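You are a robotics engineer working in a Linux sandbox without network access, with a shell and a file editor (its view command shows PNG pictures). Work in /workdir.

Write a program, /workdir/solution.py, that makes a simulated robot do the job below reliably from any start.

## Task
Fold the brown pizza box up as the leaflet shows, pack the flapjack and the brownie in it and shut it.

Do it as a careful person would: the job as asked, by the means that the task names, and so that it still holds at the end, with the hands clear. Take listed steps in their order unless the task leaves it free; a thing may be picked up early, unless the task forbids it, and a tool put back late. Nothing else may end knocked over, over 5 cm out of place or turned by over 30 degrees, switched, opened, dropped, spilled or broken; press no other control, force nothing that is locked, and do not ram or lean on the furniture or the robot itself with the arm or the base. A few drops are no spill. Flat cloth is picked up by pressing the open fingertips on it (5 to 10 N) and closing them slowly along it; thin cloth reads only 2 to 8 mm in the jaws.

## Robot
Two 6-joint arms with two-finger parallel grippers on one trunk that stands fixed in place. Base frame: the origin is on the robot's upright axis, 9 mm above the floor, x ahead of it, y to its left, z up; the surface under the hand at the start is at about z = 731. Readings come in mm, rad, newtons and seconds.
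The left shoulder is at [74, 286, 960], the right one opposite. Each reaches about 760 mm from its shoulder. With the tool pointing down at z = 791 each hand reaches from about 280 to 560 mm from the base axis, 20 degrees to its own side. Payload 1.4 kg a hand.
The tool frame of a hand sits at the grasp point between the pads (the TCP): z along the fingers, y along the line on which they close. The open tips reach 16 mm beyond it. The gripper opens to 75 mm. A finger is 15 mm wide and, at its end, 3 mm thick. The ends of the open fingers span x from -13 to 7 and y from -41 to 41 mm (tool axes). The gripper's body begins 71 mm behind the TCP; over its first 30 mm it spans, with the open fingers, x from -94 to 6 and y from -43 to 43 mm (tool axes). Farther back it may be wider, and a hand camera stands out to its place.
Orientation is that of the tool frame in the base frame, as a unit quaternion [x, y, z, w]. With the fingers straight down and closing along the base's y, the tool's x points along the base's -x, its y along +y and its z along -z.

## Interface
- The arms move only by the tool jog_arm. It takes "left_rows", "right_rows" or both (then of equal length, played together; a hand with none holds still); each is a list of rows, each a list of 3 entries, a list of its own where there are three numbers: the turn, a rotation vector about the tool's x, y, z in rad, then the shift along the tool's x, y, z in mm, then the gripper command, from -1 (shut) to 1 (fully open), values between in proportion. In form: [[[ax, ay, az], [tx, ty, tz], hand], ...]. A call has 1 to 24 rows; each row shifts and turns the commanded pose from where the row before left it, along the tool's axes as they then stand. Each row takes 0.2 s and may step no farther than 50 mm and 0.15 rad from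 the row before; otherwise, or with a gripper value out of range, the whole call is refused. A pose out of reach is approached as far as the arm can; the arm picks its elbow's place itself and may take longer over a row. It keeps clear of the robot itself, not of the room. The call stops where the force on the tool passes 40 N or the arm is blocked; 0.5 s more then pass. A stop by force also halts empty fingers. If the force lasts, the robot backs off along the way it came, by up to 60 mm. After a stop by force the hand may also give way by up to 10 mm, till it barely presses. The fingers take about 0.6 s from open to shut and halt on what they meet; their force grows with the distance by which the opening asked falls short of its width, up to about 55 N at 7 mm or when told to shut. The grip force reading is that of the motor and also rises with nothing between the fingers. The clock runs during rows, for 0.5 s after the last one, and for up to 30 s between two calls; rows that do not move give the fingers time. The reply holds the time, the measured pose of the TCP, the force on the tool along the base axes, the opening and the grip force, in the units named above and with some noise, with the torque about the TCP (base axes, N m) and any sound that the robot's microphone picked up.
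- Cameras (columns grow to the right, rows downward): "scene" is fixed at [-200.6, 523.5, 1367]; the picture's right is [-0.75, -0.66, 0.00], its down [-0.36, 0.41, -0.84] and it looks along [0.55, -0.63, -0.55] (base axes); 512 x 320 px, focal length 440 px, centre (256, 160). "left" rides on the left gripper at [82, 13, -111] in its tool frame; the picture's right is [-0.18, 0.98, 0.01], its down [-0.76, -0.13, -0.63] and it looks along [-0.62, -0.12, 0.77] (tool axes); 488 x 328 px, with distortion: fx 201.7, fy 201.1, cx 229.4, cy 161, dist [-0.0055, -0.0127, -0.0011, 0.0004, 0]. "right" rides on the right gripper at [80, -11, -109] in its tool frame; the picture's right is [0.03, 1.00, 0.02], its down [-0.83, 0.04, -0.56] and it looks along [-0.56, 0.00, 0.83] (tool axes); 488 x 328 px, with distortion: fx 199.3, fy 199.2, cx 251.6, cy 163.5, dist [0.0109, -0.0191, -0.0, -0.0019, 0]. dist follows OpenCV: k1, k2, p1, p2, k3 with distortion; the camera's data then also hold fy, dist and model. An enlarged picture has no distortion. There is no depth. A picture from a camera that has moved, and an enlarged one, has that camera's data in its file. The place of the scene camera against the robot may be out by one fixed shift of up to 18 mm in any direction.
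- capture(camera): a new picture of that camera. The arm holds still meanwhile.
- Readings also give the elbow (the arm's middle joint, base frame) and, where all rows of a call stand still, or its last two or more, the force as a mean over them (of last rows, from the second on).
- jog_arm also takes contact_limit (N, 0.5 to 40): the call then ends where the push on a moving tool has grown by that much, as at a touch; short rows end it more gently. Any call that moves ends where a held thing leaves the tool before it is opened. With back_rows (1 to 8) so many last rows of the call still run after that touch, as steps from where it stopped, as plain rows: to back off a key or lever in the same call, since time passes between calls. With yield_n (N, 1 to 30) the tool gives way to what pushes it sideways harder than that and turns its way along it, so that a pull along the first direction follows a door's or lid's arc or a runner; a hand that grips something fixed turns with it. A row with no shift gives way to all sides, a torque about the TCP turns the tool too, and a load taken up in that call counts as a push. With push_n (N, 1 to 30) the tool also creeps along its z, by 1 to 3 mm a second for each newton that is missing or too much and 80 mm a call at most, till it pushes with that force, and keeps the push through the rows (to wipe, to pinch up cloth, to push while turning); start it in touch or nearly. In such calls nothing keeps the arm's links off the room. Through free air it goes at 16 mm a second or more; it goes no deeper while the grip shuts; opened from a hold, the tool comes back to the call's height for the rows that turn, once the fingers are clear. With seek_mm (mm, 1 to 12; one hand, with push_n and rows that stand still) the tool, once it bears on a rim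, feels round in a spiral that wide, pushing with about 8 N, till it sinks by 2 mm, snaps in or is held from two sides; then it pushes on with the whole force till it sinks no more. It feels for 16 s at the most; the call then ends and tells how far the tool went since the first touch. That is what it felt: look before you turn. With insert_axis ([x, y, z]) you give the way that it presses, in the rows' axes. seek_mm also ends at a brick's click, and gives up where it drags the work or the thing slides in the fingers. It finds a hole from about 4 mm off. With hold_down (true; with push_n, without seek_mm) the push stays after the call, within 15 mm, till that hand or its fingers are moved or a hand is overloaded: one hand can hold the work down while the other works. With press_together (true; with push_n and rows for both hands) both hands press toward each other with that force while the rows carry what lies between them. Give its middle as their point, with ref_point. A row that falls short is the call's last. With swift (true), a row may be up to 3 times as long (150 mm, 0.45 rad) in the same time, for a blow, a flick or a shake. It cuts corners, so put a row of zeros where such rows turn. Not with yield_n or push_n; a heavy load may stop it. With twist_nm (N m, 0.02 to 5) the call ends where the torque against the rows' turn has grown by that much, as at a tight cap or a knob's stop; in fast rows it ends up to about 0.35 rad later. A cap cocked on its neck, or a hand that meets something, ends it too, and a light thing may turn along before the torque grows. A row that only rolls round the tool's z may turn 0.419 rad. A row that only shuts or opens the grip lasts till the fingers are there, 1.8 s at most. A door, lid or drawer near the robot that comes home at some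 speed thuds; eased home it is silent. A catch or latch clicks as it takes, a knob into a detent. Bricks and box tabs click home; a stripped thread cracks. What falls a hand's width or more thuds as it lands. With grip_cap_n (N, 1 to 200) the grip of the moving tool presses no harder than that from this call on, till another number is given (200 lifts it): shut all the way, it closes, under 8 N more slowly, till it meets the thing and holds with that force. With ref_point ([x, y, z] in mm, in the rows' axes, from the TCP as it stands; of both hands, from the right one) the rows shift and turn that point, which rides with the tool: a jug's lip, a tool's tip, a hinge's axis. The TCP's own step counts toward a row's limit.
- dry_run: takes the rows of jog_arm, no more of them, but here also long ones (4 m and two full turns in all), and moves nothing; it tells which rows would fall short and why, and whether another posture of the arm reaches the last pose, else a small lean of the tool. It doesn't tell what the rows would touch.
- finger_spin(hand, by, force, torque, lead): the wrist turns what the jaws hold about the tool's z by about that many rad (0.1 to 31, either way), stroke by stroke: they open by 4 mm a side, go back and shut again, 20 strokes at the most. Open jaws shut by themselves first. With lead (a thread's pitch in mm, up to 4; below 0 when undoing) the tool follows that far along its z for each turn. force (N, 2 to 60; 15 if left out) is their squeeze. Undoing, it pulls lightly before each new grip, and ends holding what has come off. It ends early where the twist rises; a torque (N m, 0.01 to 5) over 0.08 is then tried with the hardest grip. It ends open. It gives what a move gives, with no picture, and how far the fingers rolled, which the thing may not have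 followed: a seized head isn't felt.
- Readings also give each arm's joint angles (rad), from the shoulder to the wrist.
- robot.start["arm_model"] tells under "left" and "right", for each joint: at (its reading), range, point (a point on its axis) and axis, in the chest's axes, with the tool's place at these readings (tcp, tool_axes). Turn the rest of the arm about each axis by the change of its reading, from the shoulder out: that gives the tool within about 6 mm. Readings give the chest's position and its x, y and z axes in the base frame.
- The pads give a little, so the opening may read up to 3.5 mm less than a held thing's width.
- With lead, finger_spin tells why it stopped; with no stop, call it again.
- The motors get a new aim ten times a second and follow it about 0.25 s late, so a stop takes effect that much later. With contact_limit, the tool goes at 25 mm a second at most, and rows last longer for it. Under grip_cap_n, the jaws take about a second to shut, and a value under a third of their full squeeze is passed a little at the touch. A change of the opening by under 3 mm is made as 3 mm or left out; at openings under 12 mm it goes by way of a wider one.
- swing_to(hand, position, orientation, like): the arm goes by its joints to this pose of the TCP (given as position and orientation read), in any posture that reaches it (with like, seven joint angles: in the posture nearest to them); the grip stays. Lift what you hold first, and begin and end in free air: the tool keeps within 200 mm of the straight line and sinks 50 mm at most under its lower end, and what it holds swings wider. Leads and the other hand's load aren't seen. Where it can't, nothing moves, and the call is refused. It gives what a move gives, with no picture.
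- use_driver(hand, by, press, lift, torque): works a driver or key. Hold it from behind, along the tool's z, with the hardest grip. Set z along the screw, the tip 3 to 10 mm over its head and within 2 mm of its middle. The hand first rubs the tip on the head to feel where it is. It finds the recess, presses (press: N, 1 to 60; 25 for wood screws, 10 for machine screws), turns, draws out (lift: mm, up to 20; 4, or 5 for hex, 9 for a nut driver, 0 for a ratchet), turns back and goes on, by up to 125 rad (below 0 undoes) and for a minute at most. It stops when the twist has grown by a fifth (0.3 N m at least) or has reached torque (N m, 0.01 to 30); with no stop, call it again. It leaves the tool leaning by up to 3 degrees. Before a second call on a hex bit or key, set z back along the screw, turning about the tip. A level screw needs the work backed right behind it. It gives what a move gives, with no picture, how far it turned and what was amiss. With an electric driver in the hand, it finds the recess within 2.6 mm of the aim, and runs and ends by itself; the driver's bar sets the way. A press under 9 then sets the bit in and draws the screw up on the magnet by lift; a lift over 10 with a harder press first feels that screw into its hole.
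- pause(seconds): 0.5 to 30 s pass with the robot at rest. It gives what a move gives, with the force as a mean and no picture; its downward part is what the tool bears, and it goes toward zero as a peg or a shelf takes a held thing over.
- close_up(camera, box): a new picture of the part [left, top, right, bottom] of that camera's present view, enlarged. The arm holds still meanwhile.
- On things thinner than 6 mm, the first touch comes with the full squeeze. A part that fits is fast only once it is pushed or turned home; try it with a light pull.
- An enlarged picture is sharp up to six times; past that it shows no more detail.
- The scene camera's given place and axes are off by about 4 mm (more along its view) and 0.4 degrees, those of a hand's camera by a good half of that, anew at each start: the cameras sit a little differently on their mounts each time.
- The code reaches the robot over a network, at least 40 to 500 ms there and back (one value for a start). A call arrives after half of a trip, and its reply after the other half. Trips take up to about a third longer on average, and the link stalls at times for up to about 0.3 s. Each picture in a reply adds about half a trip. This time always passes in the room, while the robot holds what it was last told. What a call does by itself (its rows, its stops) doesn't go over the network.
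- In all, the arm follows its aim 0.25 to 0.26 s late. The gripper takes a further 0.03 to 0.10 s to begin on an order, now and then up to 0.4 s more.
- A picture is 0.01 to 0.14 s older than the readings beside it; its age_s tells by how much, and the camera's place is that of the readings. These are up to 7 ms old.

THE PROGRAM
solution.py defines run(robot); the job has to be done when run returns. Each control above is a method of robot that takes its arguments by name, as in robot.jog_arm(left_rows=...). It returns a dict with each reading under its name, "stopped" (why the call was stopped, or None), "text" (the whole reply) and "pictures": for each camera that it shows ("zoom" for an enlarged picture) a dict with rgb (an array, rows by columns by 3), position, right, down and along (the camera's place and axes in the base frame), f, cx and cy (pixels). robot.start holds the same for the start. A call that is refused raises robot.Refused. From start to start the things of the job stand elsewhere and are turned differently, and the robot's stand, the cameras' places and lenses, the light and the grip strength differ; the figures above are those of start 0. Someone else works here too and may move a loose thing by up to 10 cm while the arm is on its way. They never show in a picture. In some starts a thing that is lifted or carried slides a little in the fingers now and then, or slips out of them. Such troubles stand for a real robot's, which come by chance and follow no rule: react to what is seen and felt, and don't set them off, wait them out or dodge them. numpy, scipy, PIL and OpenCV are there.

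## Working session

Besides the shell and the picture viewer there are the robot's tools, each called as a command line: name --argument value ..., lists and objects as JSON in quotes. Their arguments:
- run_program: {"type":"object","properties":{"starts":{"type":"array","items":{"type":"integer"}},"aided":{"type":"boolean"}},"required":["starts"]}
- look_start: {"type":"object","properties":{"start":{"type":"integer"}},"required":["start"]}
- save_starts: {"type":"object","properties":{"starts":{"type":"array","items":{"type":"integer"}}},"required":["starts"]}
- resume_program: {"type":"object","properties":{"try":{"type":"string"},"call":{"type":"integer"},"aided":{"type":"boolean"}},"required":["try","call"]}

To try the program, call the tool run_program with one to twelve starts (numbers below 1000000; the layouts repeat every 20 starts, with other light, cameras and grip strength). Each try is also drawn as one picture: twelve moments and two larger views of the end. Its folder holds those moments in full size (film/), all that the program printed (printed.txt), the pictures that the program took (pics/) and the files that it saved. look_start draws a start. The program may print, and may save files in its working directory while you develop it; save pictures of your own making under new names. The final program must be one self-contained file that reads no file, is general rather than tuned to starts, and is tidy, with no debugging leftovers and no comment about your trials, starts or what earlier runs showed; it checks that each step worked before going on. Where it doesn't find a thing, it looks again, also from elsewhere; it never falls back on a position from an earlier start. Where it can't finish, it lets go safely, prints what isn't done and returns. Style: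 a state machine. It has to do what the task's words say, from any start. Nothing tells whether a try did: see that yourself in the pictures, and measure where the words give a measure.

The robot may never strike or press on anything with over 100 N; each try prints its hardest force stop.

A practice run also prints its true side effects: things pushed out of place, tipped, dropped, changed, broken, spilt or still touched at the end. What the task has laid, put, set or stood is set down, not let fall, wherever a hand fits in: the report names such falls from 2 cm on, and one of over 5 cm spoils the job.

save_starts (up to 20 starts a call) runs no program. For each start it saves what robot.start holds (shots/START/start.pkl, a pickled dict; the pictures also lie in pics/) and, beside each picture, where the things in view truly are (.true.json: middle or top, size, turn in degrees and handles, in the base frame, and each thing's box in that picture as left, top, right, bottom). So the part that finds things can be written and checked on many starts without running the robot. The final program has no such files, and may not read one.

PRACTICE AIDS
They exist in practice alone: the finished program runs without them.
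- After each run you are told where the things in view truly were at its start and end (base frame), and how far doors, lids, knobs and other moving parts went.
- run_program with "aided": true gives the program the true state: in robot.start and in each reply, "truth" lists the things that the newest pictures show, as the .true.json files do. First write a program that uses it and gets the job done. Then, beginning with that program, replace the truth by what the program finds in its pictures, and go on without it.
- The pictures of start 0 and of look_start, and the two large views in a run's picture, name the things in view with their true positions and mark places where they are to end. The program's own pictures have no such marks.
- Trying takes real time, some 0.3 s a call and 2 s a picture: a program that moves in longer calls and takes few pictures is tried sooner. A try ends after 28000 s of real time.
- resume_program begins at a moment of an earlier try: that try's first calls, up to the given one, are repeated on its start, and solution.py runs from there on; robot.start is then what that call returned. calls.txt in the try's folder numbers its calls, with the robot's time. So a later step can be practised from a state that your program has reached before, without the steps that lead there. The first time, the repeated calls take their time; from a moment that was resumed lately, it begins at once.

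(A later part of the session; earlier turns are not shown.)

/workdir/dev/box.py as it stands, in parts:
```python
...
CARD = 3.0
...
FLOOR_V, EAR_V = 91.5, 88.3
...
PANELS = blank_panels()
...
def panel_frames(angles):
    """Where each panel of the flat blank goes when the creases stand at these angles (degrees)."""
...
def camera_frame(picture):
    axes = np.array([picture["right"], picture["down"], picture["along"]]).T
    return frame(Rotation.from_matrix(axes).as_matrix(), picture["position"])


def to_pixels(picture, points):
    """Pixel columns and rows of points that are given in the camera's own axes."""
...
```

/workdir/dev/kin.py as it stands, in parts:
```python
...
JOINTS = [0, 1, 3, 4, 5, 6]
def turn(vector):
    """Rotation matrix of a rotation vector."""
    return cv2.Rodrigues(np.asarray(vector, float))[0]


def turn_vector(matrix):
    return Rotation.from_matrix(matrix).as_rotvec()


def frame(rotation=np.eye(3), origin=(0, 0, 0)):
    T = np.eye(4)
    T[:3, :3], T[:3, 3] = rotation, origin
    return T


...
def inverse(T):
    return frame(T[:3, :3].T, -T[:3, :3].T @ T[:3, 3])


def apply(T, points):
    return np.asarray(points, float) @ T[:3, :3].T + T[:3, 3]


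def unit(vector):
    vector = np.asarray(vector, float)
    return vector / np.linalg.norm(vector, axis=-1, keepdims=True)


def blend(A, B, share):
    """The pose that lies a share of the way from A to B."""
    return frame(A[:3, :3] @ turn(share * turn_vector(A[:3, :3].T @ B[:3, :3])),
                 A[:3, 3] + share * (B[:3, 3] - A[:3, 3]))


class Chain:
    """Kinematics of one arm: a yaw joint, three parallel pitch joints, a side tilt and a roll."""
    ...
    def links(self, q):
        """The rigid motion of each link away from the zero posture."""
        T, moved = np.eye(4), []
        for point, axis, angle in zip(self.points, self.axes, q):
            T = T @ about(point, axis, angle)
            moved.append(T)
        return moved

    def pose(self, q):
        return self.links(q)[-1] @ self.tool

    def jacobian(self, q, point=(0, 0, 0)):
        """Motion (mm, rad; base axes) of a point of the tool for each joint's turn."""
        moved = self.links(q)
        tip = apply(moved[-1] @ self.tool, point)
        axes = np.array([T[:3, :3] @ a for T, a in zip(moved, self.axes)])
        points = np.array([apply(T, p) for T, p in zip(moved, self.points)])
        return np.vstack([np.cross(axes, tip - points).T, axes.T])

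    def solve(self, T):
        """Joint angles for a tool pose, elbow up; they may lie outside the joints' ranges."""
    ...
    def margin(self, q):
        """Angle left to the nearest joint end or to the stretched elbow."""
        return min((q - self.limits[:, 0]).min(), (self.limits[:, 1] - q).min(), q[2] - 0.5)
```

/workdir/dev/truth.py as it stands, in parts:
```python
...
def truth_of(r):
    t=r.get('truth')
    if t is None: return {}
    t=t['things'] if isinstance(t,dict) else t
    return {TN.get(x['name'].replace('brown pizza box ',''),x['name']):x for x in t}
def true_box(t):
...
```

```bash
cd /workdir; cat > dev/see.py <<'E'
from box import *  #DEV
from scipy import ndimage

PIECE = 18.0


def box_lines():
    """Short pieces of all lines of the card: (panel, kind, end, end, outward direction)."""
    lines = []
    for name, (parent, point, way, outline) in PANELS.items():
        corners = np.array(outline, float)
        spin = np.sign(cv2.contourArea(corners.astype(np.float32), True))
        hinges = [(n, np.array(p[1]), np.array(p[2])) for n, p in PANELS.items() if name in (n, p[0]) and p[0]]
        for a, b in zip(corners, np.roll(corners, -1, 0)):
            out = unit([b[1] - a[1], a[0] - b[0]]) * spin
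            on = [n for n, p, d in hinges if abs((a - p) @ d) < 0.1 and abs((b - p) @ d) < 0.1]
            if on == [name]:
                lines.append((name, "crease", a, b, out))
            elif not on:
                lines.append((name, "edge", a, b, out))
    for s in (1, -1):
        lines.append(("floor", "slot", np.array([29.0 * s, 84.8]), np.array([66.0 * s, 84.8]), np.array([0, 1.0])))
    pieces = []
    for name, kind, a, b, out in lines:
        count = int(np.linalg.norm(b - a) / PIECE + 0.45)
        stops = np.linspace(a, b, count + 1)
        pieces += [(name, kind, p, q, out) for p, q in zip(stops[:-1], stops[1:])]
    return pieces


LINES = box_lines()


def hidden(points, eye, frames):
    """Which points of the box have a panel between them and the eye."""
    covered = np.zeros(len(points), bool)
    for name, T in frames.items():
        back = inverse(T)
        local, origin = apply(back, points), apply(back, eye)
        face = CARD if origin[2] > CARD / 2 else 0.0
        behind = (local[:, 2] - face) * np.sign(origin[2] - face) < -0.3
        outline = np.array(PANELS[name][3], np.float32)
        for i in np.flatnonzero(behind & ~covered):
            hit = origin + (local[i] - origin) * (face - origin[2]) / (local[i, 2] - origin[2])
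            covered[i] = cv2.pointPolygonTest(outline, (float(hit[0]), float(hit[1])), True) > 0.2
    return covered


def visible_lines(angles, eye):
    """The pieces that an eye (in the box's axes) should see: panel, dark line or not, and ends on the blank."""
    frames = panel_frames(angles)
    eyes = {name: apply(inverse(T), eye) for name, T in frames.items()}
    found, middles = [], []
    for name, kind, a, b, out in LINES:
        view = unit(eyes[name] - [*(a + b) / 2, CARD / 2])
        height, dark = (CARD if view[2] > 0 else 0.0), True
        if kind == "crease":
            bent = angles.get(name, 0.0)
            if bent > 25:
                height, dark = CARD / 2, False
        elif kind == "edge":
            u, v = (a + b) / 2
            cut = 86 < abs(u) < 91 and FLOOR_V < abs(v) < 141 and abs(out[0]) > 0.9
            flat = abs(angles.get("side+" if u > 0 else "side-", 0)) + abs(angles.get("front" if v > 0 else "back", 0)) < 8
            if cut and flat:
                if "ear" not in name:
                    continue
                a, b = a + 1.4 * out, b + 1.4 * out
            elif view[:2] @ out > 0.25:
                height = CARD / 2
            else:
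                dark = False
        found.append((name, dark, np.array([[*a, height], [*b, height]])))
        middle = apply(frames[name], [*(a + b) / 2, height])
        middles.append(middle + unit(eye - middle) * (5.0 if kind == "crease" else 0.5))
    covered = hidden(np.array(middles), eye, frames)
    return [piece for piece, gone in zip(found, covered) if not gone]


def prepare(picture):
    """Adds a logarithmic colour picture and a mask of what is neither gripper nor border."""
    rgb = picture["rgb"].astype(np.float32)
    smooth = cv2.GaussianBlur(rgb, (0, 0), 1.0)
    level = np.percentile(smooth[..., 0], 75)
    warmth = (smooth[..., 0] - smooth[..., 2]) / (smooth[..., 0] + 12)
    grey = (smooth[..., 0] < 0.16 * level) | ((smooth[..., 0] < 0.5 * level) & (warmth < 0.2))
    grey = cv2.morphologyEx(grey.astype(np.uint8), cv2.MORPH_OPEN, np.ones((5, 5)))
    picture["free"] = 1.0 - cv2.dilate(grey, np.ones((9, 9))).astype(np.float32)
    picture["log"] = np.log(rgb + 12)
    return picture


def line_responses(picture, ends, dark, widths, reach):
    """For each piece, how much the picture looks like its line at each sideways offset (half pixels)."""
    along = ends[:, 1] - ends[:, 0]
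    normal = unit(along[:, ::-1] * [1, -1])
    pad = 16
    offsets = np.arange(-2 * reach - pad, 2 * reach + pad + 1) / 2
    shares = np.linspace(0.08, 0.92, 12)
    grid = (ends[:, None, None, 0] + shares[None, :, None, None] * along[:, None, None]
            + offsets[None, None, :, None] * normal[:, None, None]).astype(np.float32)
    flat = grid.reshape(-1, len(offsets), 2)
    strips = cv2.remap(picture["log"], flat, None, cv2.INTER_LINEAR, borderMode=cv2.BORDER_REPLICATE)
    profiles = strips.reshape(len(ends), len(shares), -1, 3).mean(1)
    free = cv2.remap(picture["free"], flat, None, cv2.INTER_NEAREST).reshape(len(ends), len(shares), -1).mean(1) > 0.9
    responses = np.zeros(free.shape)
    for i, profile in enumerate(profiles):
        sigma = np.clip(0.9 * widths[i], 1.8, 7.0)
        ridge = ndimage.gaussian_filter1d(profile.mean(1) - profile.mean(), sigma, order=2) * sigma ** 2 * 2.5
        if dark[i]:
            strength = np.maximum(ridge, 0)
        else:
            slope = ndimage.gaussian_filter1d(profile, 2.0, axis=0, order=1) * 5.0
            grey = slope.mean(1)
            strength = np.sqrt(grey ** 2 + 4 * ((slope - grey[:, None]) ** 2).sum(1))
        peaks = (strength >= np.roll(strength, 1)) & (strength > np.roll(strength, -1)) & free[i]
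        near = ndimage.maximum_filter1d(strength * free[i], 17)
        responses[i] = peaks * strength ** 2 / (strength ** 2 + 0.05 ** 2) * strength / (near + 1e-6)
    return responses[:, pad:-pad], free[:, pad:-pad], normal


def fit_lines(picture, pieces, place, prior, start=None, spread=None, rounds=3):
    """Fits parameters so that the pieces, put before the camera by place(parameters), lie on the picture's lines.

    The parameters are 0 with covariance prior beforehand. Gives them with their covariance and each piece's match.
    """
    rng = np.random.default_rng(0)
    count = len(prior)
    x = np.zeros(count) if start is None else start.copy()
    weight = np.linalg.inv(prior)
    spread = prior if spread is None else spread
    steps = 0.02 * np.sqrt(np.diag(prior))
    match, seen = np.zeros(len(pieces)), np.zeros(len(pieces), bool)
    size = picture["rgb"].shape[1::-1]
    for _ in range(rounds):
        points = place(x)
        ends = to_pixels(picture, points)
        middle = ends.mean(1)
        use = ((points[..., 2].min(1) > 40) & (np.linalg.norm(ends[:, 1] - ends[:, 0], axis=1) > 3)
               & (middle > -10).all(1) & (middle < np.add(size, 10)).all(1))
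        if use.sum() < 6:
            return x, prior, match * 0, seen
        ends, middle = ends[use], middle[use]
        shifts = np.stack([(to_pixels(picture, place(x + d)[use]).mean(1) - middle) / d.sum()
                           for d in np.diag(steps)], -1)
        normal = unit((ends[:, 1] - ends[:, 0])[:, ::-1] * [1, -1])
        A = np.einsum("ni,nij->nj", normal, shifts)
        scatter = np.sqrt(np.einsum("ni,ij,nj->n", A, spread, A))
        reach = int(np.clip(3 * np.percentile(scatter, 90), 8, 90))
        scale = picture["f"] / points[use].mean(1)[:, 2]
        dark = np.array([piece[1] for piece in pieces])[use]
        peaks, free, _ = line_responses(picture, ends, dark, CARD * scale, reach)
        rows = np.arange(len(A))
        noise = np.hypot(0.5, 0.6 * scale)
        shift, cover = np.zeros(count), spread
        while True:
            blur = max(np.median(np.sqrt(np.einsum("ni,ij,nj->n", A, cover, A))) / 4, np.median(noise))
            lags = np.arange(-int(5 * blur), int(5 * blur) + 1) / 2
            ridge = np.exp(ndimage.grey_dilation(np.log(peaks + 1e-3), structure=[-0.5 * (lags / blur) ** 2]))
            ridge = np.where(free, ridge, np.maximum(ridge, 0.15))
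            tries = rng.multivariate_normal(shift, cover, 3000)
            columns = np.clip(np.rint(2 * (tries @ A.T + reach)).astype(int), 0, 4 * reach)
            score = ridge[rows, columns].sum(1) - 0.25 * np.einsum("ki,ij,kj->k", tries + x, weight, tries + x)
            best = tries[np.argsort(score)[-60:]]
            shift, cover = best[-15:].mean(0), 0.6 * np.cov(best.T).reshape(count, count) + 0.15 * cover
            if blur <= np.median(noise):
                break
        offsets = np.arange(-2 * reach, 2 * reach + 1) / 2
        for slack in (3.0, 2.5, 2.0, 1.5, 1.5):
            likely = peaks * np.exp(-0.5 * ((offsets - (A @ shift)[:, None]) / (slack * noise[:, None])) ** 2)
            strength = likely.max(1)
            W = A.T * strength / (2 * noise ** 2)
            covariance = np.linalg.inv(W @ A + weight)
            shift = covariance @ (W @ offsets[likely.argmax(1)] - weight @ x)
        x = x + shift
        spread = 0.12 * spread + 6 * covariance
        match[:], seen[:] = 0, False
        match[use] = strength
        seen[use] = free[rows, np.clip(np.rint(2 * (A @ shift + reach)).astype(int), 0, 4 * reach)]
    return x, covariance, match, seen
E
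cat > dev/viz.py <<'E'
from see import *
def overlay(pic,pts,match=None,k=2,col=None):
    im=cv2.resize(pic['rgb'][...,::-1],None,fx=k,fy=k,interpolation=cv2.INTER_CUBIC)
    e=(to_pixels(pic,pts)+.5)*k-.5
    for i,(a,b) in enumerate(e):
        if pts[i,:,2].min()<30 or abs(e[i]).max()>4000: continue
        m=1 if match is None else min(1,match[i]*2)
        a,b=a+(b-a)*.3,a+(b-a)*.7
        cv2.line(im,tuple((a*16).astype(int)),tuple((b*16).astype(int)),col or ((255,60,0) if m>.5 else (0,0,255)),1,cv2.LINE_AA,4)
    return im
def sheet(ims,n,name='my/t.png',w=None):
    h0,w0=ims[0].shape[:2]; w=w or w0; ims=[cv2.resize(i,(w,h0*w//w0),interpolation=cv2.INTER_AREA) for i in ims]
    ims=ims+[ims[0]*0]*(-len(ims)%n)
    cv2.imwrite(name,np.vstack([np.hstack(ims[i:i+n]) for i in range(0,len(ims),n)]))
E
cat > dev/a2.py <<'E'
import pickle,sys,time
sys.path.insert(0,'dev')
from truth import *
from viz import *
np.set_printoptions(precision=1,linewidth=200,suppress=True)
out={};ims=[]
for f in ('006_start6','006_start9'):
    s=pickle.load(open(f'runs/{f}/log.pkl','rb'))[0][2]
    D=pickle.load(open(f'runs/{f}/cal.pkl','rb'))
    B,_=true_box(truth_of(s))
    for h,q,r,c in D:
        t0=time.time()
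        pic=prepare(c['pictures'][h]);C0=camera_frame(pic)
        T=frame(Rotation.from_quat(r[h+'_orientation']).as_matrix(),r[h+'_position']);M=inverse(T)@C0
        pcs=visible_lines({},apply(inverse(B),C0[:3,3]));P=np.array([p[2] for p in pcs])
        Tx=lambda x:T@frame(turn(x[:3]),x[3:])
        place=lambda x:apply(inverse(Tx(x)@M)@B,P)
        x,cov,m,seen=fit_lines(pic,pcs,place,np.diag([.04]*3+[6]*3)**2)
        Tt=Tx(x)
        if h=='right': print(h,seen.sum(),m[seen].mean().round(2),Tt[:3,3]-T[:3,3],np.degrees(turn_vector(Tt[:3,:3]@T[:3,:3].T)),np.sqrt(np.diag(cov))[3:],round(time.time()-t0,1))
        out.setdefault((f,h),[]).append((q,np.array(r[h+'_joint angles'])[JOINTS],T,Tt,cov,m[seen].mean()))
        ims.append(overlay(pic,place(x),m))
pickle.dump(out,open('my/hid.pkl','wb'))
sheet([ims[i] for i in (1,8,30,52)],2,w=800)
E
python3 dev/a2.py
```

```text
right 100 0.52 [-3.1 -6.3  6.4] [ 0.1 -3.  -4.6] [1.4 0.5 0.7] 0.1
right 113 0.58 [ 0.6 -4.8  4.4] [ 0.1 -3.1 -5.4] [0.6 0.6 0.6] 0.1
right 118 0.56 [-0.2 -6.9 -4.6] [-2.1 -2.2 -4.6] [1.2 0.9 0.7] 0.1
right 72 0.57 [-4.6 -9.6  8.8] [ 0.4 -2.6 -4.3] [1.2 0.8 0.8] 0.1
right 114 0.55 [-0.9 -5.8  5.9] [-0.1 -3.9 -5.4] [1.1 0.9 0.5] 0.1
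right 153 0.51 [-4.6  0.3  6.6] [ 2.8 -4.4 -5.4] [0.6 1.3 0.9] 0.1
right 98 0.47 [-8.9  4.3  5.5] [ 4.4 -3.1 -4.9] [1.1 1.1 0.5] 0.1
right 107 0.62 [  0.8 -13.5   0.4] [-3.  -3.5 -5.3] [1.9 2.1 0.8] 0.1
right 129 0.52 [ 0.8  3.8 -8.7] [ 0.4 -7.3 -5.4] [0.7 0.7 0.6] 0.1
right 177 0.57 [-3.1  8.9 -7.1] [ 1.9 -7.2 -5.6] [0.8 0.7 0.4] 0.1
right 145 0.49 [-2.3 -3.9 -2.5] [-1.8 -3.8 -5.4] [0.6 0.5 0.5] 0.1
right 167 0.57 [-4.5  5.9 -5.6] [ 1.4 -6.7 -5.6] [0.5 0.5 0.3] 0.1
right 106 0.59 [ -3.9 -11.1  10.2] [-0.1 -3.4 -4.4] [0.6 1.3 0.5] 0.1
right 108 0.59 [-4.9  7.3  4.4] [ 5.2 -5.4 -4.5] [1.3 0.8 0.7] 0.1
right 132 0.54 [ 0.1 -8.3 -2.7] [-2.3 -2.  -4.3] [0.5 0.6 0.4] 0.1
right 113 0.59 [ -5.2 -10.9  -3.6] [-2.5 -0.9 -4.1] [0.8 1.  0.5] 0.1
right 108 0.6 [ -4.6 -11.8   7.6] [-0.3 -2.9 -4.7] [0.7 0.9 0.6] 0.1
right 105 0.5 [-9.9  9.  -2.4] [ 4.  -3.8 -5.7] [1.2 1.  0.9] 0.1
right 142 0.51 [-5.7  2.   4.3] [ 2.7 -4.7 -5.4] [0.6 0.7 0.4] 0.1
right 171 0.56 [-0.5  8.  -5.7] [ 1.2 -6.1 -5.5] [0.5 0.6 0.4] 0.1
right 106 0.63 [-10.4   1.9  -4.7] [ 2.9 -7.2 -5.3] [0.6 0.6 0.4] 0.1
right 92 0.59 [-5.5  7.9  0.8] [ 4.1 -3.6 -5.2] [0.9 0.9 0.6] 0.1
right 110 0.55 [-5.2  2.2 -0.9] [-2.1 -3.1  5.7] [1.2 0.5 0.8] 0.1
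right 139 0.62 [-4.4  6.4  3.2] [ 0.6 -3.9  5.7] [0.3 0.6 0.5] 0.1
right 106 0.59 [-7.3  4.8 -0.7] [-2.9 -2.6  5.4] [0.4 0.4 0.4] 0.1
right 80 0.61 [-4.8  2.8 -0.3] [-2.4 -1.6  5.9] [1.4 0.7 0.8] 0.1
right 109 0.55 [-7.1  3.7  1.1] [-1.1 -2.1  6. ] [1.2 0.9 0.4] 0.1
right 140 0.59 [4.5 2.9 3.8] [-1.5 -1.9  5.9] [0.8 1.4 0.7] 0.1
right 92 0.58 [4.  1.3 3.2] [-2.3 -2.2  5.6] [0.9 1.1 0.5] 0.1
right 104 0.6 [-1.3  9.1  3.7] [ 0.9 -3.6  6.3] [1.5 2.2 0.9] 0.1
right 148 0.57 [-2.1  1.1  2.5] [1.  1.3 5.5] [0.9 0.6 0.4] 0.1
right 95 0.57 [-5.3  9.4  2. ] [-2.6 -2.1  5.9] [0.6 1.2 0.5] 0.1
right 115 0.58 [4.5 2.7 4.9] [-3.  -1.1  5.4] [0.6 0.9 0.4] 0.1
right 108 0.55 [-6.7  3.8  0.1] [-2.8  1.2  5.6] [1.2 0.8 0.8] 0.1
right 128 0.6 [-6.7  6.  -0.1] [-1.1 -5.7  5. ] [0.8 0.8 0.4] 0.1
right 108 0.59 [-6.9  5.2  0.8] [-2.5 -2.9  5.5] [0.7 0.8 0.5] 0.1
right 86 0.62 [2.5 2.6 0.4] [-1.1 -0.6  5.8] [1.3 1.3 1. ] 0.1
right 125 0.58 [6.5 6.8 2.6] [-0.6 -1.1  6.3] [0.6 0.6 0.3] 0.1
right 158 0.62 [-5.7 10.2  0.1] [2.1 0.5 6. ] [0.6 0.5 0.4] 0.1
right 173 0.56 [-4.6 -0.9 -1.7] [-1.1 -4.1  5.7] [0.9 0.6 0.6] 0.1
right 133 0.61 [ 7.6  6.7 -0. ] [0.4 2.2 4.9] [0.5 0.5 0.3] 0.1
right 86 0.66 [-1.9 -1.2 -0.5] [-2.1  0.   5.9] [0.9 1.1 0.5] 0.1
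right 109 0.59 [-6.4  8.5  2.1] [-0.7 -3.5  6.2] [1.  1.3 0.6] 0.1
right 99 0.6 [3.4 3.4 2.7] [-2.5  1.   4.9] [1.5 1.4 0.6] 0.1
```

View /workdir/my/t.png

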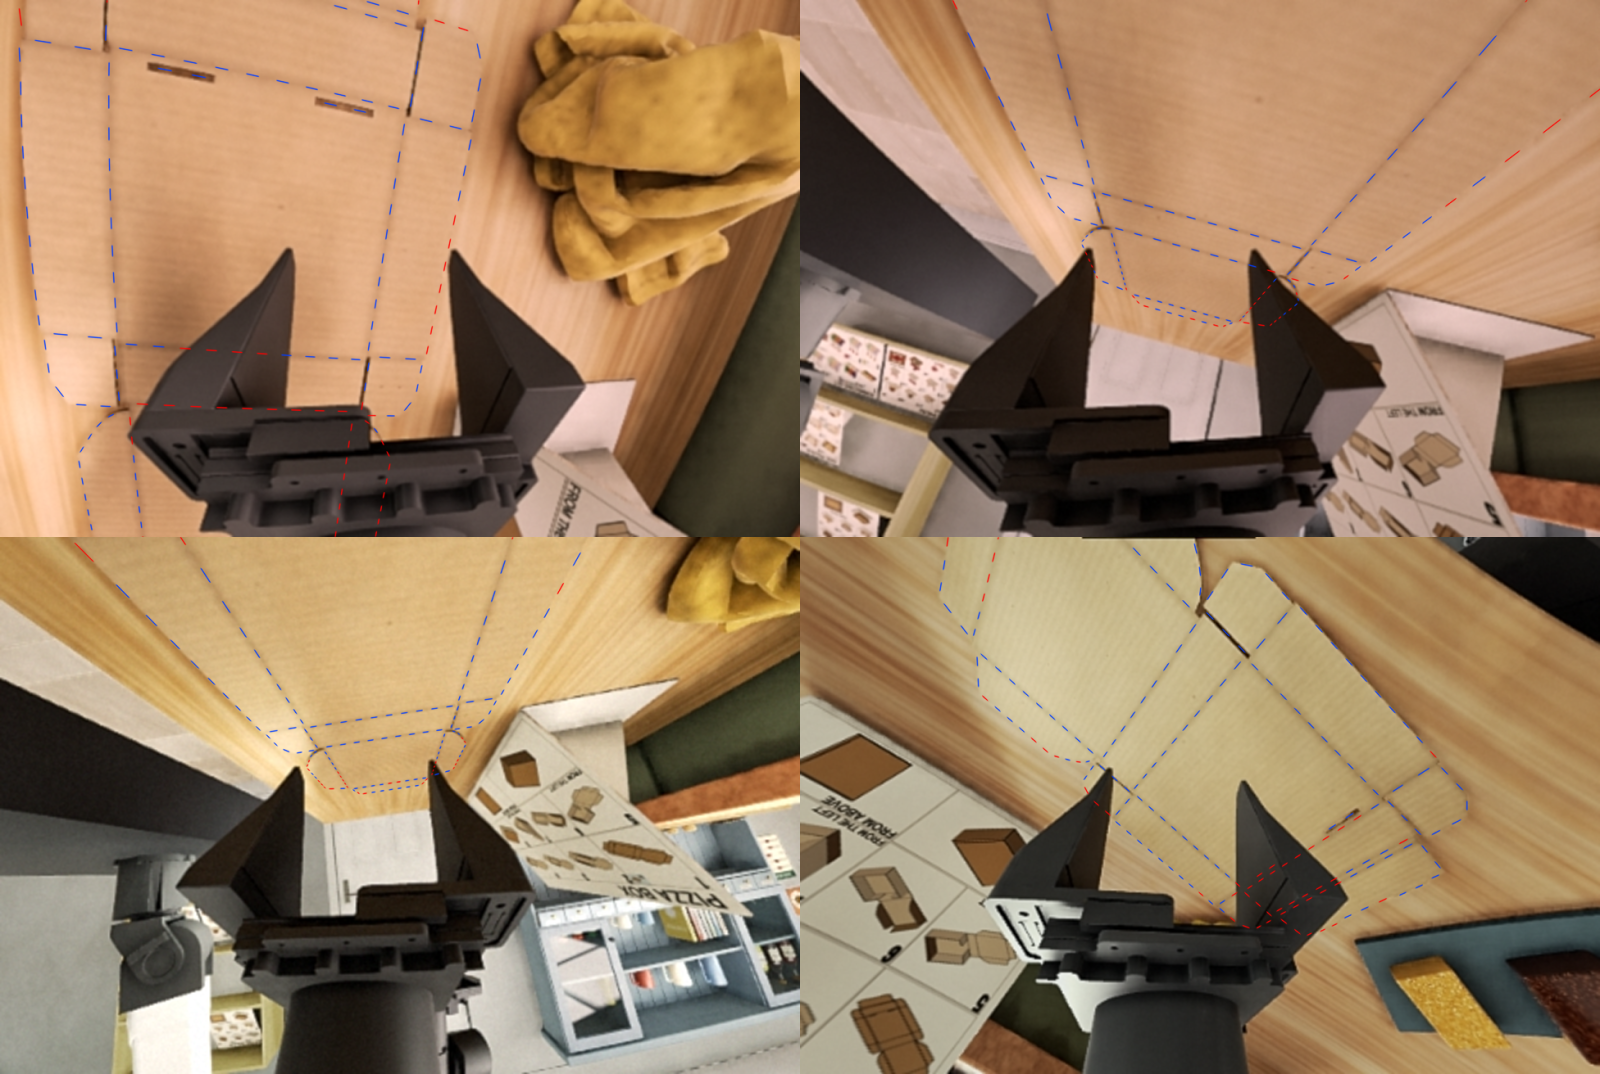

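```bash
cd /workdir; cat > dev/a3.py <<'E'
import pickle,sys,time
sys.path.insert(0,'dev')
from truth import *
np.set_printoptions(precision=1,linewidth=220,suppress=True)
H=pickle.load(open('my/hid.pkl','rb'))
s=pickle.load(open(f'shots/0/start.pkl','rb'))
G=dict(off=(6,.1),base=(6,[.1]*3+[30]*3),tool=(6,[.1]*3+[20]*3),bt=(3,10),tt=(3,10),cam=(6,[.004]*3+[2]*3),lag=(6,1),grav=(4,.05),gain=(6,.05),bx=(6,[1e-4,1e-4,.002,.3,.3,.3]))
for use in (['off'],['off','bt','tt'],['off','base','tool'],['off','lag'],['off','grav'],['off','gain'],['off','grav','lag'],['off','grav','bt','tt'],['off','base','tool','grav'],['off','base','tool','grav','lag'],['off','base','tool','grav','lag','gain']):
  use=use+['cam','bx'];line=[]
  for (f,h),d in H.items():
    C=Chain(s['arm_model'][h],np.array(s['chest position']))
    sd=np.concatenate([np.ones(G[u][0])*G[u][1] for u in use])
    gr=[]
    for qc,q,*_ in d:
        Ls=C.links(q);J=C.jacobian(q,(-44,0,-90));g=-J[2,1:5]/np.array([400,300,100,100.]);gr.append(g)
    def res(x,raw=False):
        p={k:np.zeros(v[0]) for k,v in G.items()};i=0
        for u in use: p[u]=(x*sd)[i:i+G[u][0]];i+=G[u][0]
        o=[]
        for (qc,q,T,Tt,cov,m),g in zip(d,gr):
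            dq=p['off']+p['lag']*(qc-q)+np.r_[0,p['grav']*g,0]+p['gain']*(q-[.5,.5,1.5,1,1.57,0])
            bb=p['base']+p['bx'];tt=p['tool']+p['cam']
            P=frame(turn(bb[:3]),bb[3:]+p['bt']+C.points[1]-turn(bb[:3])@C.points[1])@C.pose(q+dq)@inverse(C.pose(q))@T@frame(turn(tt[:3]),tt[3:]+p['tt'])
            E=inverse(P)@Tt;e=np.r_[turn_vector(E[:3,:3]),E[:3,3]]
            o.append(e if raw else np.linalg.solve(np.linalg.cholesky(cov+np.diag([.001]*3+[.2]*3)**2),e))
        return (np.array(o),p) if raw else np.r_[np.ravel(o),x]
    S=least_squares(res,np.zeros(len(sd)),loss='soft_l1',f_scale=2,max_nfev=15)
    e,p=res(S.x,True); line.append('%5.0f %.2fdeg %.2fmm'%(S.cost*2,np.degrees(e[:,:3].std()),e[:,3:].std()))
    if len(use)==8 or use[:-2]==['off','grav','bt','tt']: print('   ',{u:(p[u]*(1000 if u in('off','grav','gain') else [1000]*3+[1]*3 if u in('base','tool') else 1)).round(1 if u=='lag' else 0).tolist() for u in use[:-2]})
  print(use[:-2],line)
E
python3 dev/a3.py
```

```text
['off'] [' 1132 0.40deg 2.43mm', '  526 0.23deg 1.32mm', '  467 0.36deg 1.16mm', '  413 0.30deg 1.16mm']
['off', 'bt', 'tt'] ['  579 0.41deg 1.36mm', '  314 0.22deg 1.10mm', '  374 0.38deg 1.18mm', '  384 0.29deg 1.17mm']
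['off', 'base', 'tool'] ['  257 0.23deg 0.82mm', '  289 0.19deg 0.96mm', '  314 0.32deg 0.98mm', '  321 0.23deg 0.94mm']
['off', 'lag'] ['  869 0.39deg 1.19mm', '  366 0.24deg 1.03mm', '  339 0.36deg 1.17mm', '  290 0.33deg 1.12mm']
['off', 'grav'] [' 1228 0.65deg 3.09mm', '  453 0.27deg 1.30mm', '  404 0.33deg 1.07mm', '  379 0.27deg 1.06mm']
['off', 'gain'] ['  726 0.35deg 1.23mm', '  445 0.25deg 1.18mm', '  486 0.42deg 1.39mm', '  366 0.30deg 1.12mm']
['off', 'grav', 'lag'] ['  867 0.52deg 2.25mm', '  376 0.46deg 1.94mm', '  272 0.33deg 1.00mm', '  229 0.26deg 0.94mm']
    {'off': [-11.0, -34.0, 22.0, -84.0, -14.0, 87.0], 'grav': [28.0, -10.0, 17.0, 7.0], 'bt': [-17.0, -3.0, 4.0], 'tt': [0.0, -0.0, 1.0]}
    {'off': [4.0, -47.0, 37.0, -74.0, 18.0, -7.0], 'grav': [22.0, -20.0, 8.0, 4.0], 'bt': [-16.0, 0.0, -0.0], 'tt': [-1.0, 1.0, 1.0]}
    {'off': [-7.0, -22.0, 8.0, -16.0, 1.0, -117.0], 'grav': [19.0, -3.0, 10.0, -1.0], 'bt': [-1.0, 8.0, -0.0], 'tt': [5.0, 1.0, -2.0]}
    {'off': [-14.0, -40.0, 24.0, 9.0, -2.0, -42.0], 'grav': [27.0, -12.0, 10.0, 6.0], 'bt': [-0.0, -5.0, -5.0], 'tt': [-1.0, -3.0, -3.0]}
['off', 'grav', 'bt', 'tt'] ['  463 0.41deg 1.28mm', '  288 0.22deg 1.05mm', '  306 0.34deg 1.05mm', '  350 0.26deg 1.06mm']
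['off', 'base', 'tool', 'grav'] ['  151 0.19deg 0.63mm', '  270 0.19deg 0.93mm', '  213 0.27deg 0.80mm', '  284 0.21deg 0.88mm']
['off', 'base', 'tool', 'grav', 'lag'] ['   69 0.13deg 0.49mm', '   82 0.18deg 0.69mm', '   76 0.23deg 0.62mm', '   83 0.14deg 0.60mm']
    {'off': [-4.0, 15.0, -4.0, -87.0, -17.0, 47.0], 'base': [-10.0, -20.0, -3.0, -20.0, -3.0, 2.0], 'tool': [4.0, -3.0, 45.0, 1.0, 1.0, -0.0], 'grav': [-6.0, 13.0, 1.0, 10.0], 'lag': [-0.4, -0.0, -0.0, 0.0, -0.1, -0.1], 'gain': [-3.0, 9.0, -1.0, -11.0, -2.0, 0.0]}
    {'off': [4.0, 10.0, 13.0, -79.0, 11.0, 16.0], 'base': [-13.0, -18.0, -4.0, -18.0, 3.0, 3.0], 'tool': [2.0, 4.0, 18.0, -1.0, 2.0, -0.0], 'grav': [8.0, -10.0, 10.0, -9.0], 'lag': [-0.3, -0.0, -0.0, -0.0, -0.1, -0.1], 'gain': [-2.0, -5.0, -3.0, 1.0, -19.0, -0.0]}
    {'off': [-1.0, 9.0, -14.0, -11.0, -1.0, -54.0], 'base': [-0.0, -20.0, -2.0, -6.0, 6.0, -1.0], 'tool': [-3.0, 6.0, -61.0, 5.0, -2.0, -1.0], 'grav': [13.0, 4.0, 10.0, 27.0], 'lag': [-0.4, -0.0, -0.0, -0.1, -0.1, -0.1], 'gain': [-1.0, 0.0, 1.0, 1.0, 10.0, 1.0]}
    {'off': [-3.0, -4.0, 16.0, 7.0, -14.0, -16.0], 'base': [3.0, -21.0, 4.0, 0.0, -1.0, -4.0], 'tool': [-1.0, 0.0, 14.0, -1.0, -2.0, -3.0], 'grav': [12.0, -14.0, 10.0, 35.0], 'lag': [-0.4, -0.1, -0.0, -0.0, -0.1, -0.1], 'gain': [0.0, -6.0, -7.0, -7.0, 16.0, -0.0]}
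['off', 'base', 'tool', 'grav', 'lag', 'gain'] ['   58 0.13deg 0.47mm', '   77 0.19deg 0.67mm', '   75 0.23deg 0.62mm', '   76 0.14deg 0.60mm']
```

```bash
cd /workdir
cat > dev/a4.py <<'E'
import pickle,sys
sys.path.insert(0,'dev')
from truth import *
np.set_printoptions(precision=2,linewidth=200,suppress=True)
X=[]
for f in ('006_start6',):
    s=pickle.load(open(f'runs/{f}/log.pkl','rb'))[0][2]
    for h,qc,r,c in pickle.load(open(f'runs/{f}/cal.pkl','rb')):
        C=Chain(s['arm_model'][h],np.array(s['chest position']));q=np.array(r[h+'_joint angles'])[JOINTS]
        J=C.jacobian(q);J[:3]/=1000;X.append((J,q-qc,np.r_[r[h+'_mean force'],r[h+'_torque']]))
def res(x):
    o=[]
    for J,l,w in X:
        W=np.diag([1,1,1]+[x[6]]*3);Jw=W@J
        o.append((W@np.linalg.solve(Jw@Jw.T+x[7]**2*np.eye(6),Jw@(x[:6]*l))-w)*[1,1,1,30,30,30])
    return np.ravel(o)
S=least_squares(res,[80,80,80,10,10,10,.5,.02]);print(S.x,S.fun.reshape(-1,6).std(0),np.array([x[2] for x in X]).std(0))
E
python3 dev/a4.py
```

```text
[   0.93    5.6    49.46    5.18    6.21    6.   5259.19   -0.28] [5.03 5.2  1.49 1.57 1.51 2.  ] [5.68 5.78 1.6  0.1  0.08 0.08]
```

```bash
cd /workdir; cat > dev/arm.py <<'E'
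from kin import *  #DEV

FULL_OPEN = 75.0
DRAG = np.array([8, 22, 16, 13, 16, 15]) * 1e-3         # rad by which friction lets each joint trail
STIFFNESS = np.array([80, 80, 80, 10, 10, 10]) * 1e3    # N mm / rad
TIP = np.array([0.0, 0.0, 16.0])

# An arm's unknown errors: foot turn and shift, joint zeros, sag under weight, play, hand turn and shift.
ERROR_MEAN = np.r_[0, -0.02, 0, 0, 0, 0, [0] * 6, 0.008, 0, 0.008, 0.015, 0.003, [0.001] * 5, [0] * 6]
ERROR_SPREAD = np.r_[[0.008] * 3, [12] * 3, 0.015, 0.02, 0.02, 0.05, 0.03, 0.07, 0.015, 0.015, 0.015, 0.02,
                     [0.001] * 6, [0.005] * 3, [1.5] * 3]


class Trouble(Exception):
    """A step did not work."""


class Way:
    """A waypoint: true hand pose, opening, force to press with, and mm per row on the way there."""

    def __init__(self, pose, opening=None, push=(0, 0, 0), step=20.0):
        self.pose, self.opening, self.push, self.step = pose, opening, np.array(push, float), step


class Arm:
    """One arm: what it was told, what it reads, and where its hand truly is."""

    def __init__(self, side, start):
        self.side = side
        self.chain = Chain(start["arm_model"][side], np.array(start["chest position"]))
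        self.errors = ERROR_MEAN.copy()
        self.aim = np.array(start["arm_model"][side]["at"])[JOINTS]
        self.opening, self.push, self.lead = FULL_OPEN, np.zeros(3), np.zeros(6)
        self.read(start)
        self.wanted = self.q.copy()
        self.mount = inverse(self.chain.pose(self.aim)) @ camera_frame(start["pictures"][side])
        self.lens = self.mount.copy()

    def read(self, reply):
        q = np.array(reply[self.side + "_joint angles"])[JOINTS]
        J = self.chain.jacobian(q)[:3]
        miss = np.array(reply[self.side + "_position"]) - self.chain.pose(q)[:3, 3]
        self.q = q + J.T @ np.linalg.solve(J @ J.T + 4e4 * np.eye(3), miss)
        self.width = reply[self.side + "_gripper_width"]
        self.force = np.array(reply.get(self.side + "_mean force", reply[self.side + "_wrist_force"]))

    def strain(self):
        """To which side of its play each joint is drawn, from -1 to 1."""
        return np.clip((self.aim - self.q) / DRAG, -1, 1)

    def corrected(self, q, strain=0.0, slopes=False):
        """True hand pose at these joint readings; with slopes, also its change (hand axes) with each error."""
        e, chain = self.errors, self.chain
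        lever = -chain.jacobian(q, (-44, 0, -90))[2] / [1, 400, 300, 100, 100, 1]
        bends = np.hstack([np.eye(6), np.diag(lever)[:, 1:5], -np.eye(6) * strain])
        true = q + bends @ e[6:22]
        R = turn(e[:3])
        T = frame(R, e[3:6] + chain.points[1] - R @ chain.points[1]) @ chain.pose(true) @ frame(turn(e[22:25]), e[25:])
        if not slopes:
            return T
        J = chain.jacobian(true)
        back = T[:3, :3].T
        foot = np.block([[back, np.zeros((3, 3))], [back @ np.cross(np.eye(3), T[:3, 3] - chain.points[1]).T, back]])
        return T, np.hstack([foot, np.vstack([back @ R @ J[3:], back @ R @ J[:3]]) @ bends, np.eye(6)])

    def pose(self):
        return self.corrected(self.q, self.strain())

    def goal(self):
        """The pose that was last asked for."""
        return self.corrected(self.wanted)

    def joints_for(self, pose):
        read = pose
        for _ in range(3):
            q = self.chain.solve(read)
            read = self.chain.pose(q) @ inverse(self.corrected(q)) @ pose
        return self.chain.solve(read)

    def press_angles(self, q, push):
        return self.chain.jacobian(q, TIP)[:3].T @ push / STIFFNESS

    def lines(self, ways):
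        """Steps (joints, opening, push) along straight lines through the waypoints."""
        T, opening, push, steps = self.goal(), self.opening, self.push, []
        for way in ways:
            to_open = opening if way.opening is None else way.opening
            swing = np.linalg.norm(turn_vector(T[:3, :3].T @ way.pose[:3, :3]))
            length = max(np.linalg.norm(way.pose[:3, 3] - T[:3, 3]), 100 * swing, abs(to_open - opening) / 2,
                         2 * np.linalg.norm(way.push - push))
            count = max(1, int(np.ceil(max(length / way.step, swing / 0.09) - 1e-3)))
            for share in np.arange(1, count + 1) / count:
                steps.append((self.joints_for(blend(T, way.pose, share)), opening + share * (to_open - opening),
                              push + share * (way.push - push)))
            T, opening, push = way.pose, to_open, way.push
        return steps

    def sweep(self, q, opening=None):
        """Steps along a straight line of the joints, eased at both ends."""
        count = int(np.max(np.abs(q - self.wanted) / [0.06, 0.06, 0.06, 0.08, 0.08, 0.09])) + 2
        shares = (1 - np.cos(np.pi * np.arange(1, count + 1) / count)) / 2
        opening = self.opening if opening is None else opening
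        return [(self.wanted + s * (q - self.wanted), opening, np.zeros(3)) for s in shares]

    def rows(self, steps):
        """Rows for the steps; each joint is led by what its friction will take back."""
        rows = []
        for q, opening, push in steps:
            self.lead = np.clip(self.lead + 5 * (q - self.wanted), -0.9 * DRAG, 0.9 * DRAG)
            self.wanted, self.opening, self.push = q, opening, push
            rows += self.rows_to(q + self.lead + self.press_angles(q, push))
        return rows

    def trim_rows(self):
        """Rows that take up what each joint still lacks."""
        lack = self.wanted - self.q + self.errors[16:22] * self.strain()
        now = self.aim - self.q
        lead = np.sign(lack) * np.clip(now * np.sign(lack), 0.75 * DRAG, 1.8 * DRAG)
        self.lead = np.where(np.abs(lack) > 0.0012, lead, self.aim - self.wanted)
        return self.rows_to(self.wanted + self.lead)

    def rows_to(self, aim):
        aim = np.clip(aim, self.chain.limits[:, 0] + 0.015, self.chain.limits[:, 1] - 0.015)
        A, B = self.chain.pose(self.aim), self.chain.pose(aim)
        spin, shift = turn_vector(A[:3, :3].T @ B[:3, :3]), B[:3, 3] - A[:3, 3]
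        count = int(max(np.linalg.norm(shift) / 48, np.linalg.norm(spin) / 0.145)) + 1
        self.aim = aim
        grip = float(np.clip(2 * self.opening / FULL_OPEN - 1, -1, 1))
        return [[(spin / count).tolist(), (blend(A, B, i / count)[:3, :3].T @ shift / count).tolist(), grip]
                for i in range(count)]
E
cat > dev/rig.py <<'E'
from arm import *  #DEV
from see import *  #DEV


def twist(T):
    return np.r_[turn_vector(T[:3, :3]), T[:3, 3]]


class Rig:
    """Both arms and what is known of the box; every look at the box also improves the arms' calibration."""

    def __init__(self, robot):
        self.robot = robot
        self.left, self.right = Arm("left", robot.start), Arm("right", robot.start)
        self.arms = (self.left, self.right)
        self.table = 740.0
        self.angles = dict.fromkeys(CREASES, 0.0)
        self.places, self.drifts, self.sights = [], [], []
        self.covariance = np.diag(np.tile(ERROR_SPREAD, 2) ** 2)

    # Motion

    def send(self, rows, rest=1, **options):
        count = max(map(len, rows.values())) + rest
        rows = {arm: r + arm.rows_to(arm.aim) * (count - len(r)) for arm, r in rows.items()}
        for first in range(0, count, 24):
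            reply = self.robot.jog_arm(**{arm.side + "_rows": r[first:first + 24] for arm, r in rows.items()}, **options)
            for arm in self.arms:
                arm.read(reply)
            if reply["stopped"] or "out of reach" in reply["text"]:
                raise Trouble("a move was cut short: %s" % (reply["stopped"] or reply["text"]))

    def play(self, steps, **options):
        for arm, its in steps.items():
            if min(arm.chain.margin(q) for q, _, _ in its) < 0.01:
                raise Trouble("the %s hand can't reach" % arm.side)
        self.send({arm: arm.rows(its) for arm, its in steps.items()}, **options)

    def go(self, arm, *ways, **options):
        self.play({arm: arm.lines(ways)}, **options)

    def trim(self, arm, within=0.8):
        """Nudges a hand in free air until it is where it was asked to be."""
        for _ in range(5):
            if np.linalg.norm(apply(arm.pose(), TIP) - apply(arm.goal(), TIP)) < within:
                break
            self.send({arm: arm.trim_rows()})

    # Estimation

    def box(self, epoch=-1):
        x, y, yaw = self.places[epoch]
        return frame(turn([0, 0, yaw]), [x, y, self.table])

    def box_moved(self, by_mm, by_rad, to=None):
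        """Notes that the box may now be so far from where it was, or from where it was taken to."""
        self.places.append(np.array(self.places[-1] if to is None else to, float))
        first = len(self.places) == 1
        spread = np.array([by_mm, by_mm, by_rad])
        self.drifts.append((self.places[-1] - (0 if first else self.places[-2]), spread))
        size = len(self.covariance)
        grow = np.vstack([np.eye(size), np.eye(size)[-3:] * (not first)])
        self.covariance = grow @ self.covariance @ grow.T
        self.covariance[-3:, -3:] += np.diag(spread ** 2)

    def predict(self, arm, q, strain, epoch):
        """Hand pose in the box's axes, and its change (hand axes) with every unknown."""
        T, slopes = arm.corrected(q, strain, slopes=True)
        B, count = self.box(epoch), len(ERROR_MEAN)
        H = np.zeros((6, len(self.covariance)))
        first = count * self.arms.index(arm)
        H[:, first:first + count] = slopes
        back, first = T[:3, :3].T, 2 * count + 3 * epoch
        H[3:, first:first + 2] = -back[:, :2]
        H[:, first + 2] = -np.r_[back[:, 2], back @ np.cross([0, 0, 1], T[:3, 3] - B[:3, 3])]
        return inverse(B) @ T, H

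    def adjust(self):
        """Fits the arms' errors and the box's places to all sights so far."""
        count, size = len(ERROR_MEAN), len(self.covariance)
        links = np.eye(size)
        links[2 * count + 3:, 2 * count:-3] -= np.eye(size - 2 * count - 3)
        mean = np.concatenate([ERROR_MEAN, ERROR_MEAN] + [d[0] for d in self.drifts])
        weight = np.concatenate([ERROR_SPREAD, ERROR_SPREAD] + [d[1] for d in self.drifts]) ** -2.0
        for sweep in range(4):
            x = np.concatenate([self.left.errors, self.right.errors] + self.places)
            normal, pull = links.T * weight @ links, links.T * weight @ (mean - links @ x)
            for arm, q, strain, epoch, seen, information in self.sights:
                T, H = self.predict(arm, q, strain, epoch)
                miss = twist(inverse(T) @ seen)
                trust = H.T @ information / (1 + (miss @ information @ miss / 20 if sweep > 1 else 0))
                normal, pull = normal + trust @ H, pull + trust @ miss
            self.covariance = np.linalg.inv(normal)
            x = x + self.covariance @ pull
            self.left.errors, self.right.errors = x[:count], x[count:2 * count]
            self.places = list(x[2 * count:].reshape(-1, 3))

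    def picture(self, arm):
        return prepare(self.robot.capture(camera=arm.side)["pictures"][arm.side])

    def look(self, arm, skip=(), picture=None):
        """Finds the box in the hand's camera, by all panels but the skipped ones. Gives how well it matched."""
        picture = picture or self.picture(arm)
        epoch = len(self.places) - 1
        T, H = self.predict(arm, arm.q, arm.strain(), epoch)
        jitter = np.diag([0.002] * 3 + [0.5] * 3) ** 2
        prior = 2 * H @ self.covariance @ H.T + 9 * jitter
        pieces = [p for p in visible_lines(self.angles, (T @ arm.lens)[:3, 3]) if p[0] not in skip]
        frames = panel_frames(self.angles)
        points = np.array([apply(frames[name], ends) for name, _, ends in pieces])

        def place(x):
            return apply(inverse(T @ frame(turn(x[:3]), x[3:]) @ arm.lens), points)

        x, covariance, match, seen = fit_lines(picture, pieces, place, prior)
        quality = match[seen].mean() if seen.sum() > 15 else 0.0
        debug("look", arm.side, seen.sum(), round(quality, 2), np.degrees(x[:3]), x[3:], overlay=(picture, place(x), match))  #DEV
        if quality > 0.3:
            gained = np.linalg.inv(covariance) - 0.9 * np.linalg.inv(prior)
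            x = np.linalg.solve(gained, np.linalg.solve(covariance, x))
            self.sights.append((arm, arm.q, arm.strain(), epoch, T @ frame(turn(x[:3]), x[3:]),
                                np.linalg.inv(np.linalg.inv(gained) + jitter)))
            self.adjust()
        return quality
E
cat > dev/a5.py <<'E'
import pickle,sys,os
sys.path.insert(0,'dev')
from viz import *
np.set_printoptions(precision=2,linewidth=200,suppress=True)
# canonical views of the finger tips: plane through the tips, square to the nominal view
V=[]
for i in sorted(int(x) for x in os.listdir('shots')):
    s=pickle.load(open(f'shots/{i}/start.pkl','rb'))
    for h in ('left','right'):
        C=Chain(s['arm_model'][h],np.array(s['chest position']));pic=s['pictures'][h]
        M=inverse(C.pose(np.array(s['arm_model'][h]['at'])[JOINTS]))@camera_frame(pic)
        y,t=np.meshgrid(np.arange(-60,60,.2),np.arange(12,-30,-.2))
        P=np.stack([6+0*y,y,16+t],-1);px=to_pixels(pic,apply(inverse(M),P)).astype('f')
        im=cv2.remap(pic['rgb'],px,None,cv2.INTER_CUBIC); V.append((M[:3,3],im,s[h+'_gripper_width']))
print(np.min([v[0] for v in V],0),np.max([v[0] for v in V],0),np.mean([v[0] for v in V],0))
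m=np.median([v[1] for v in V],0).astype('uint8')
ims=[x[...,::-1].copy() for x in [m]+[v[1] for v in V[:5]]]
for m in ims:
    cv2.line(m,(0,60),(600,60),(255,0,0));cv2.line(m,(112,0),(112,210),(255,0,0));cv2.line(m,(487,0),(487,210),(255,0,0))
sheet(ims,2)
E
python3 dev/a5.py
```

```text
[  75.24  -14.43 -113.35] [  89.51   14.9  -105.71] [  82.23    0.36 -109.4 ]
```

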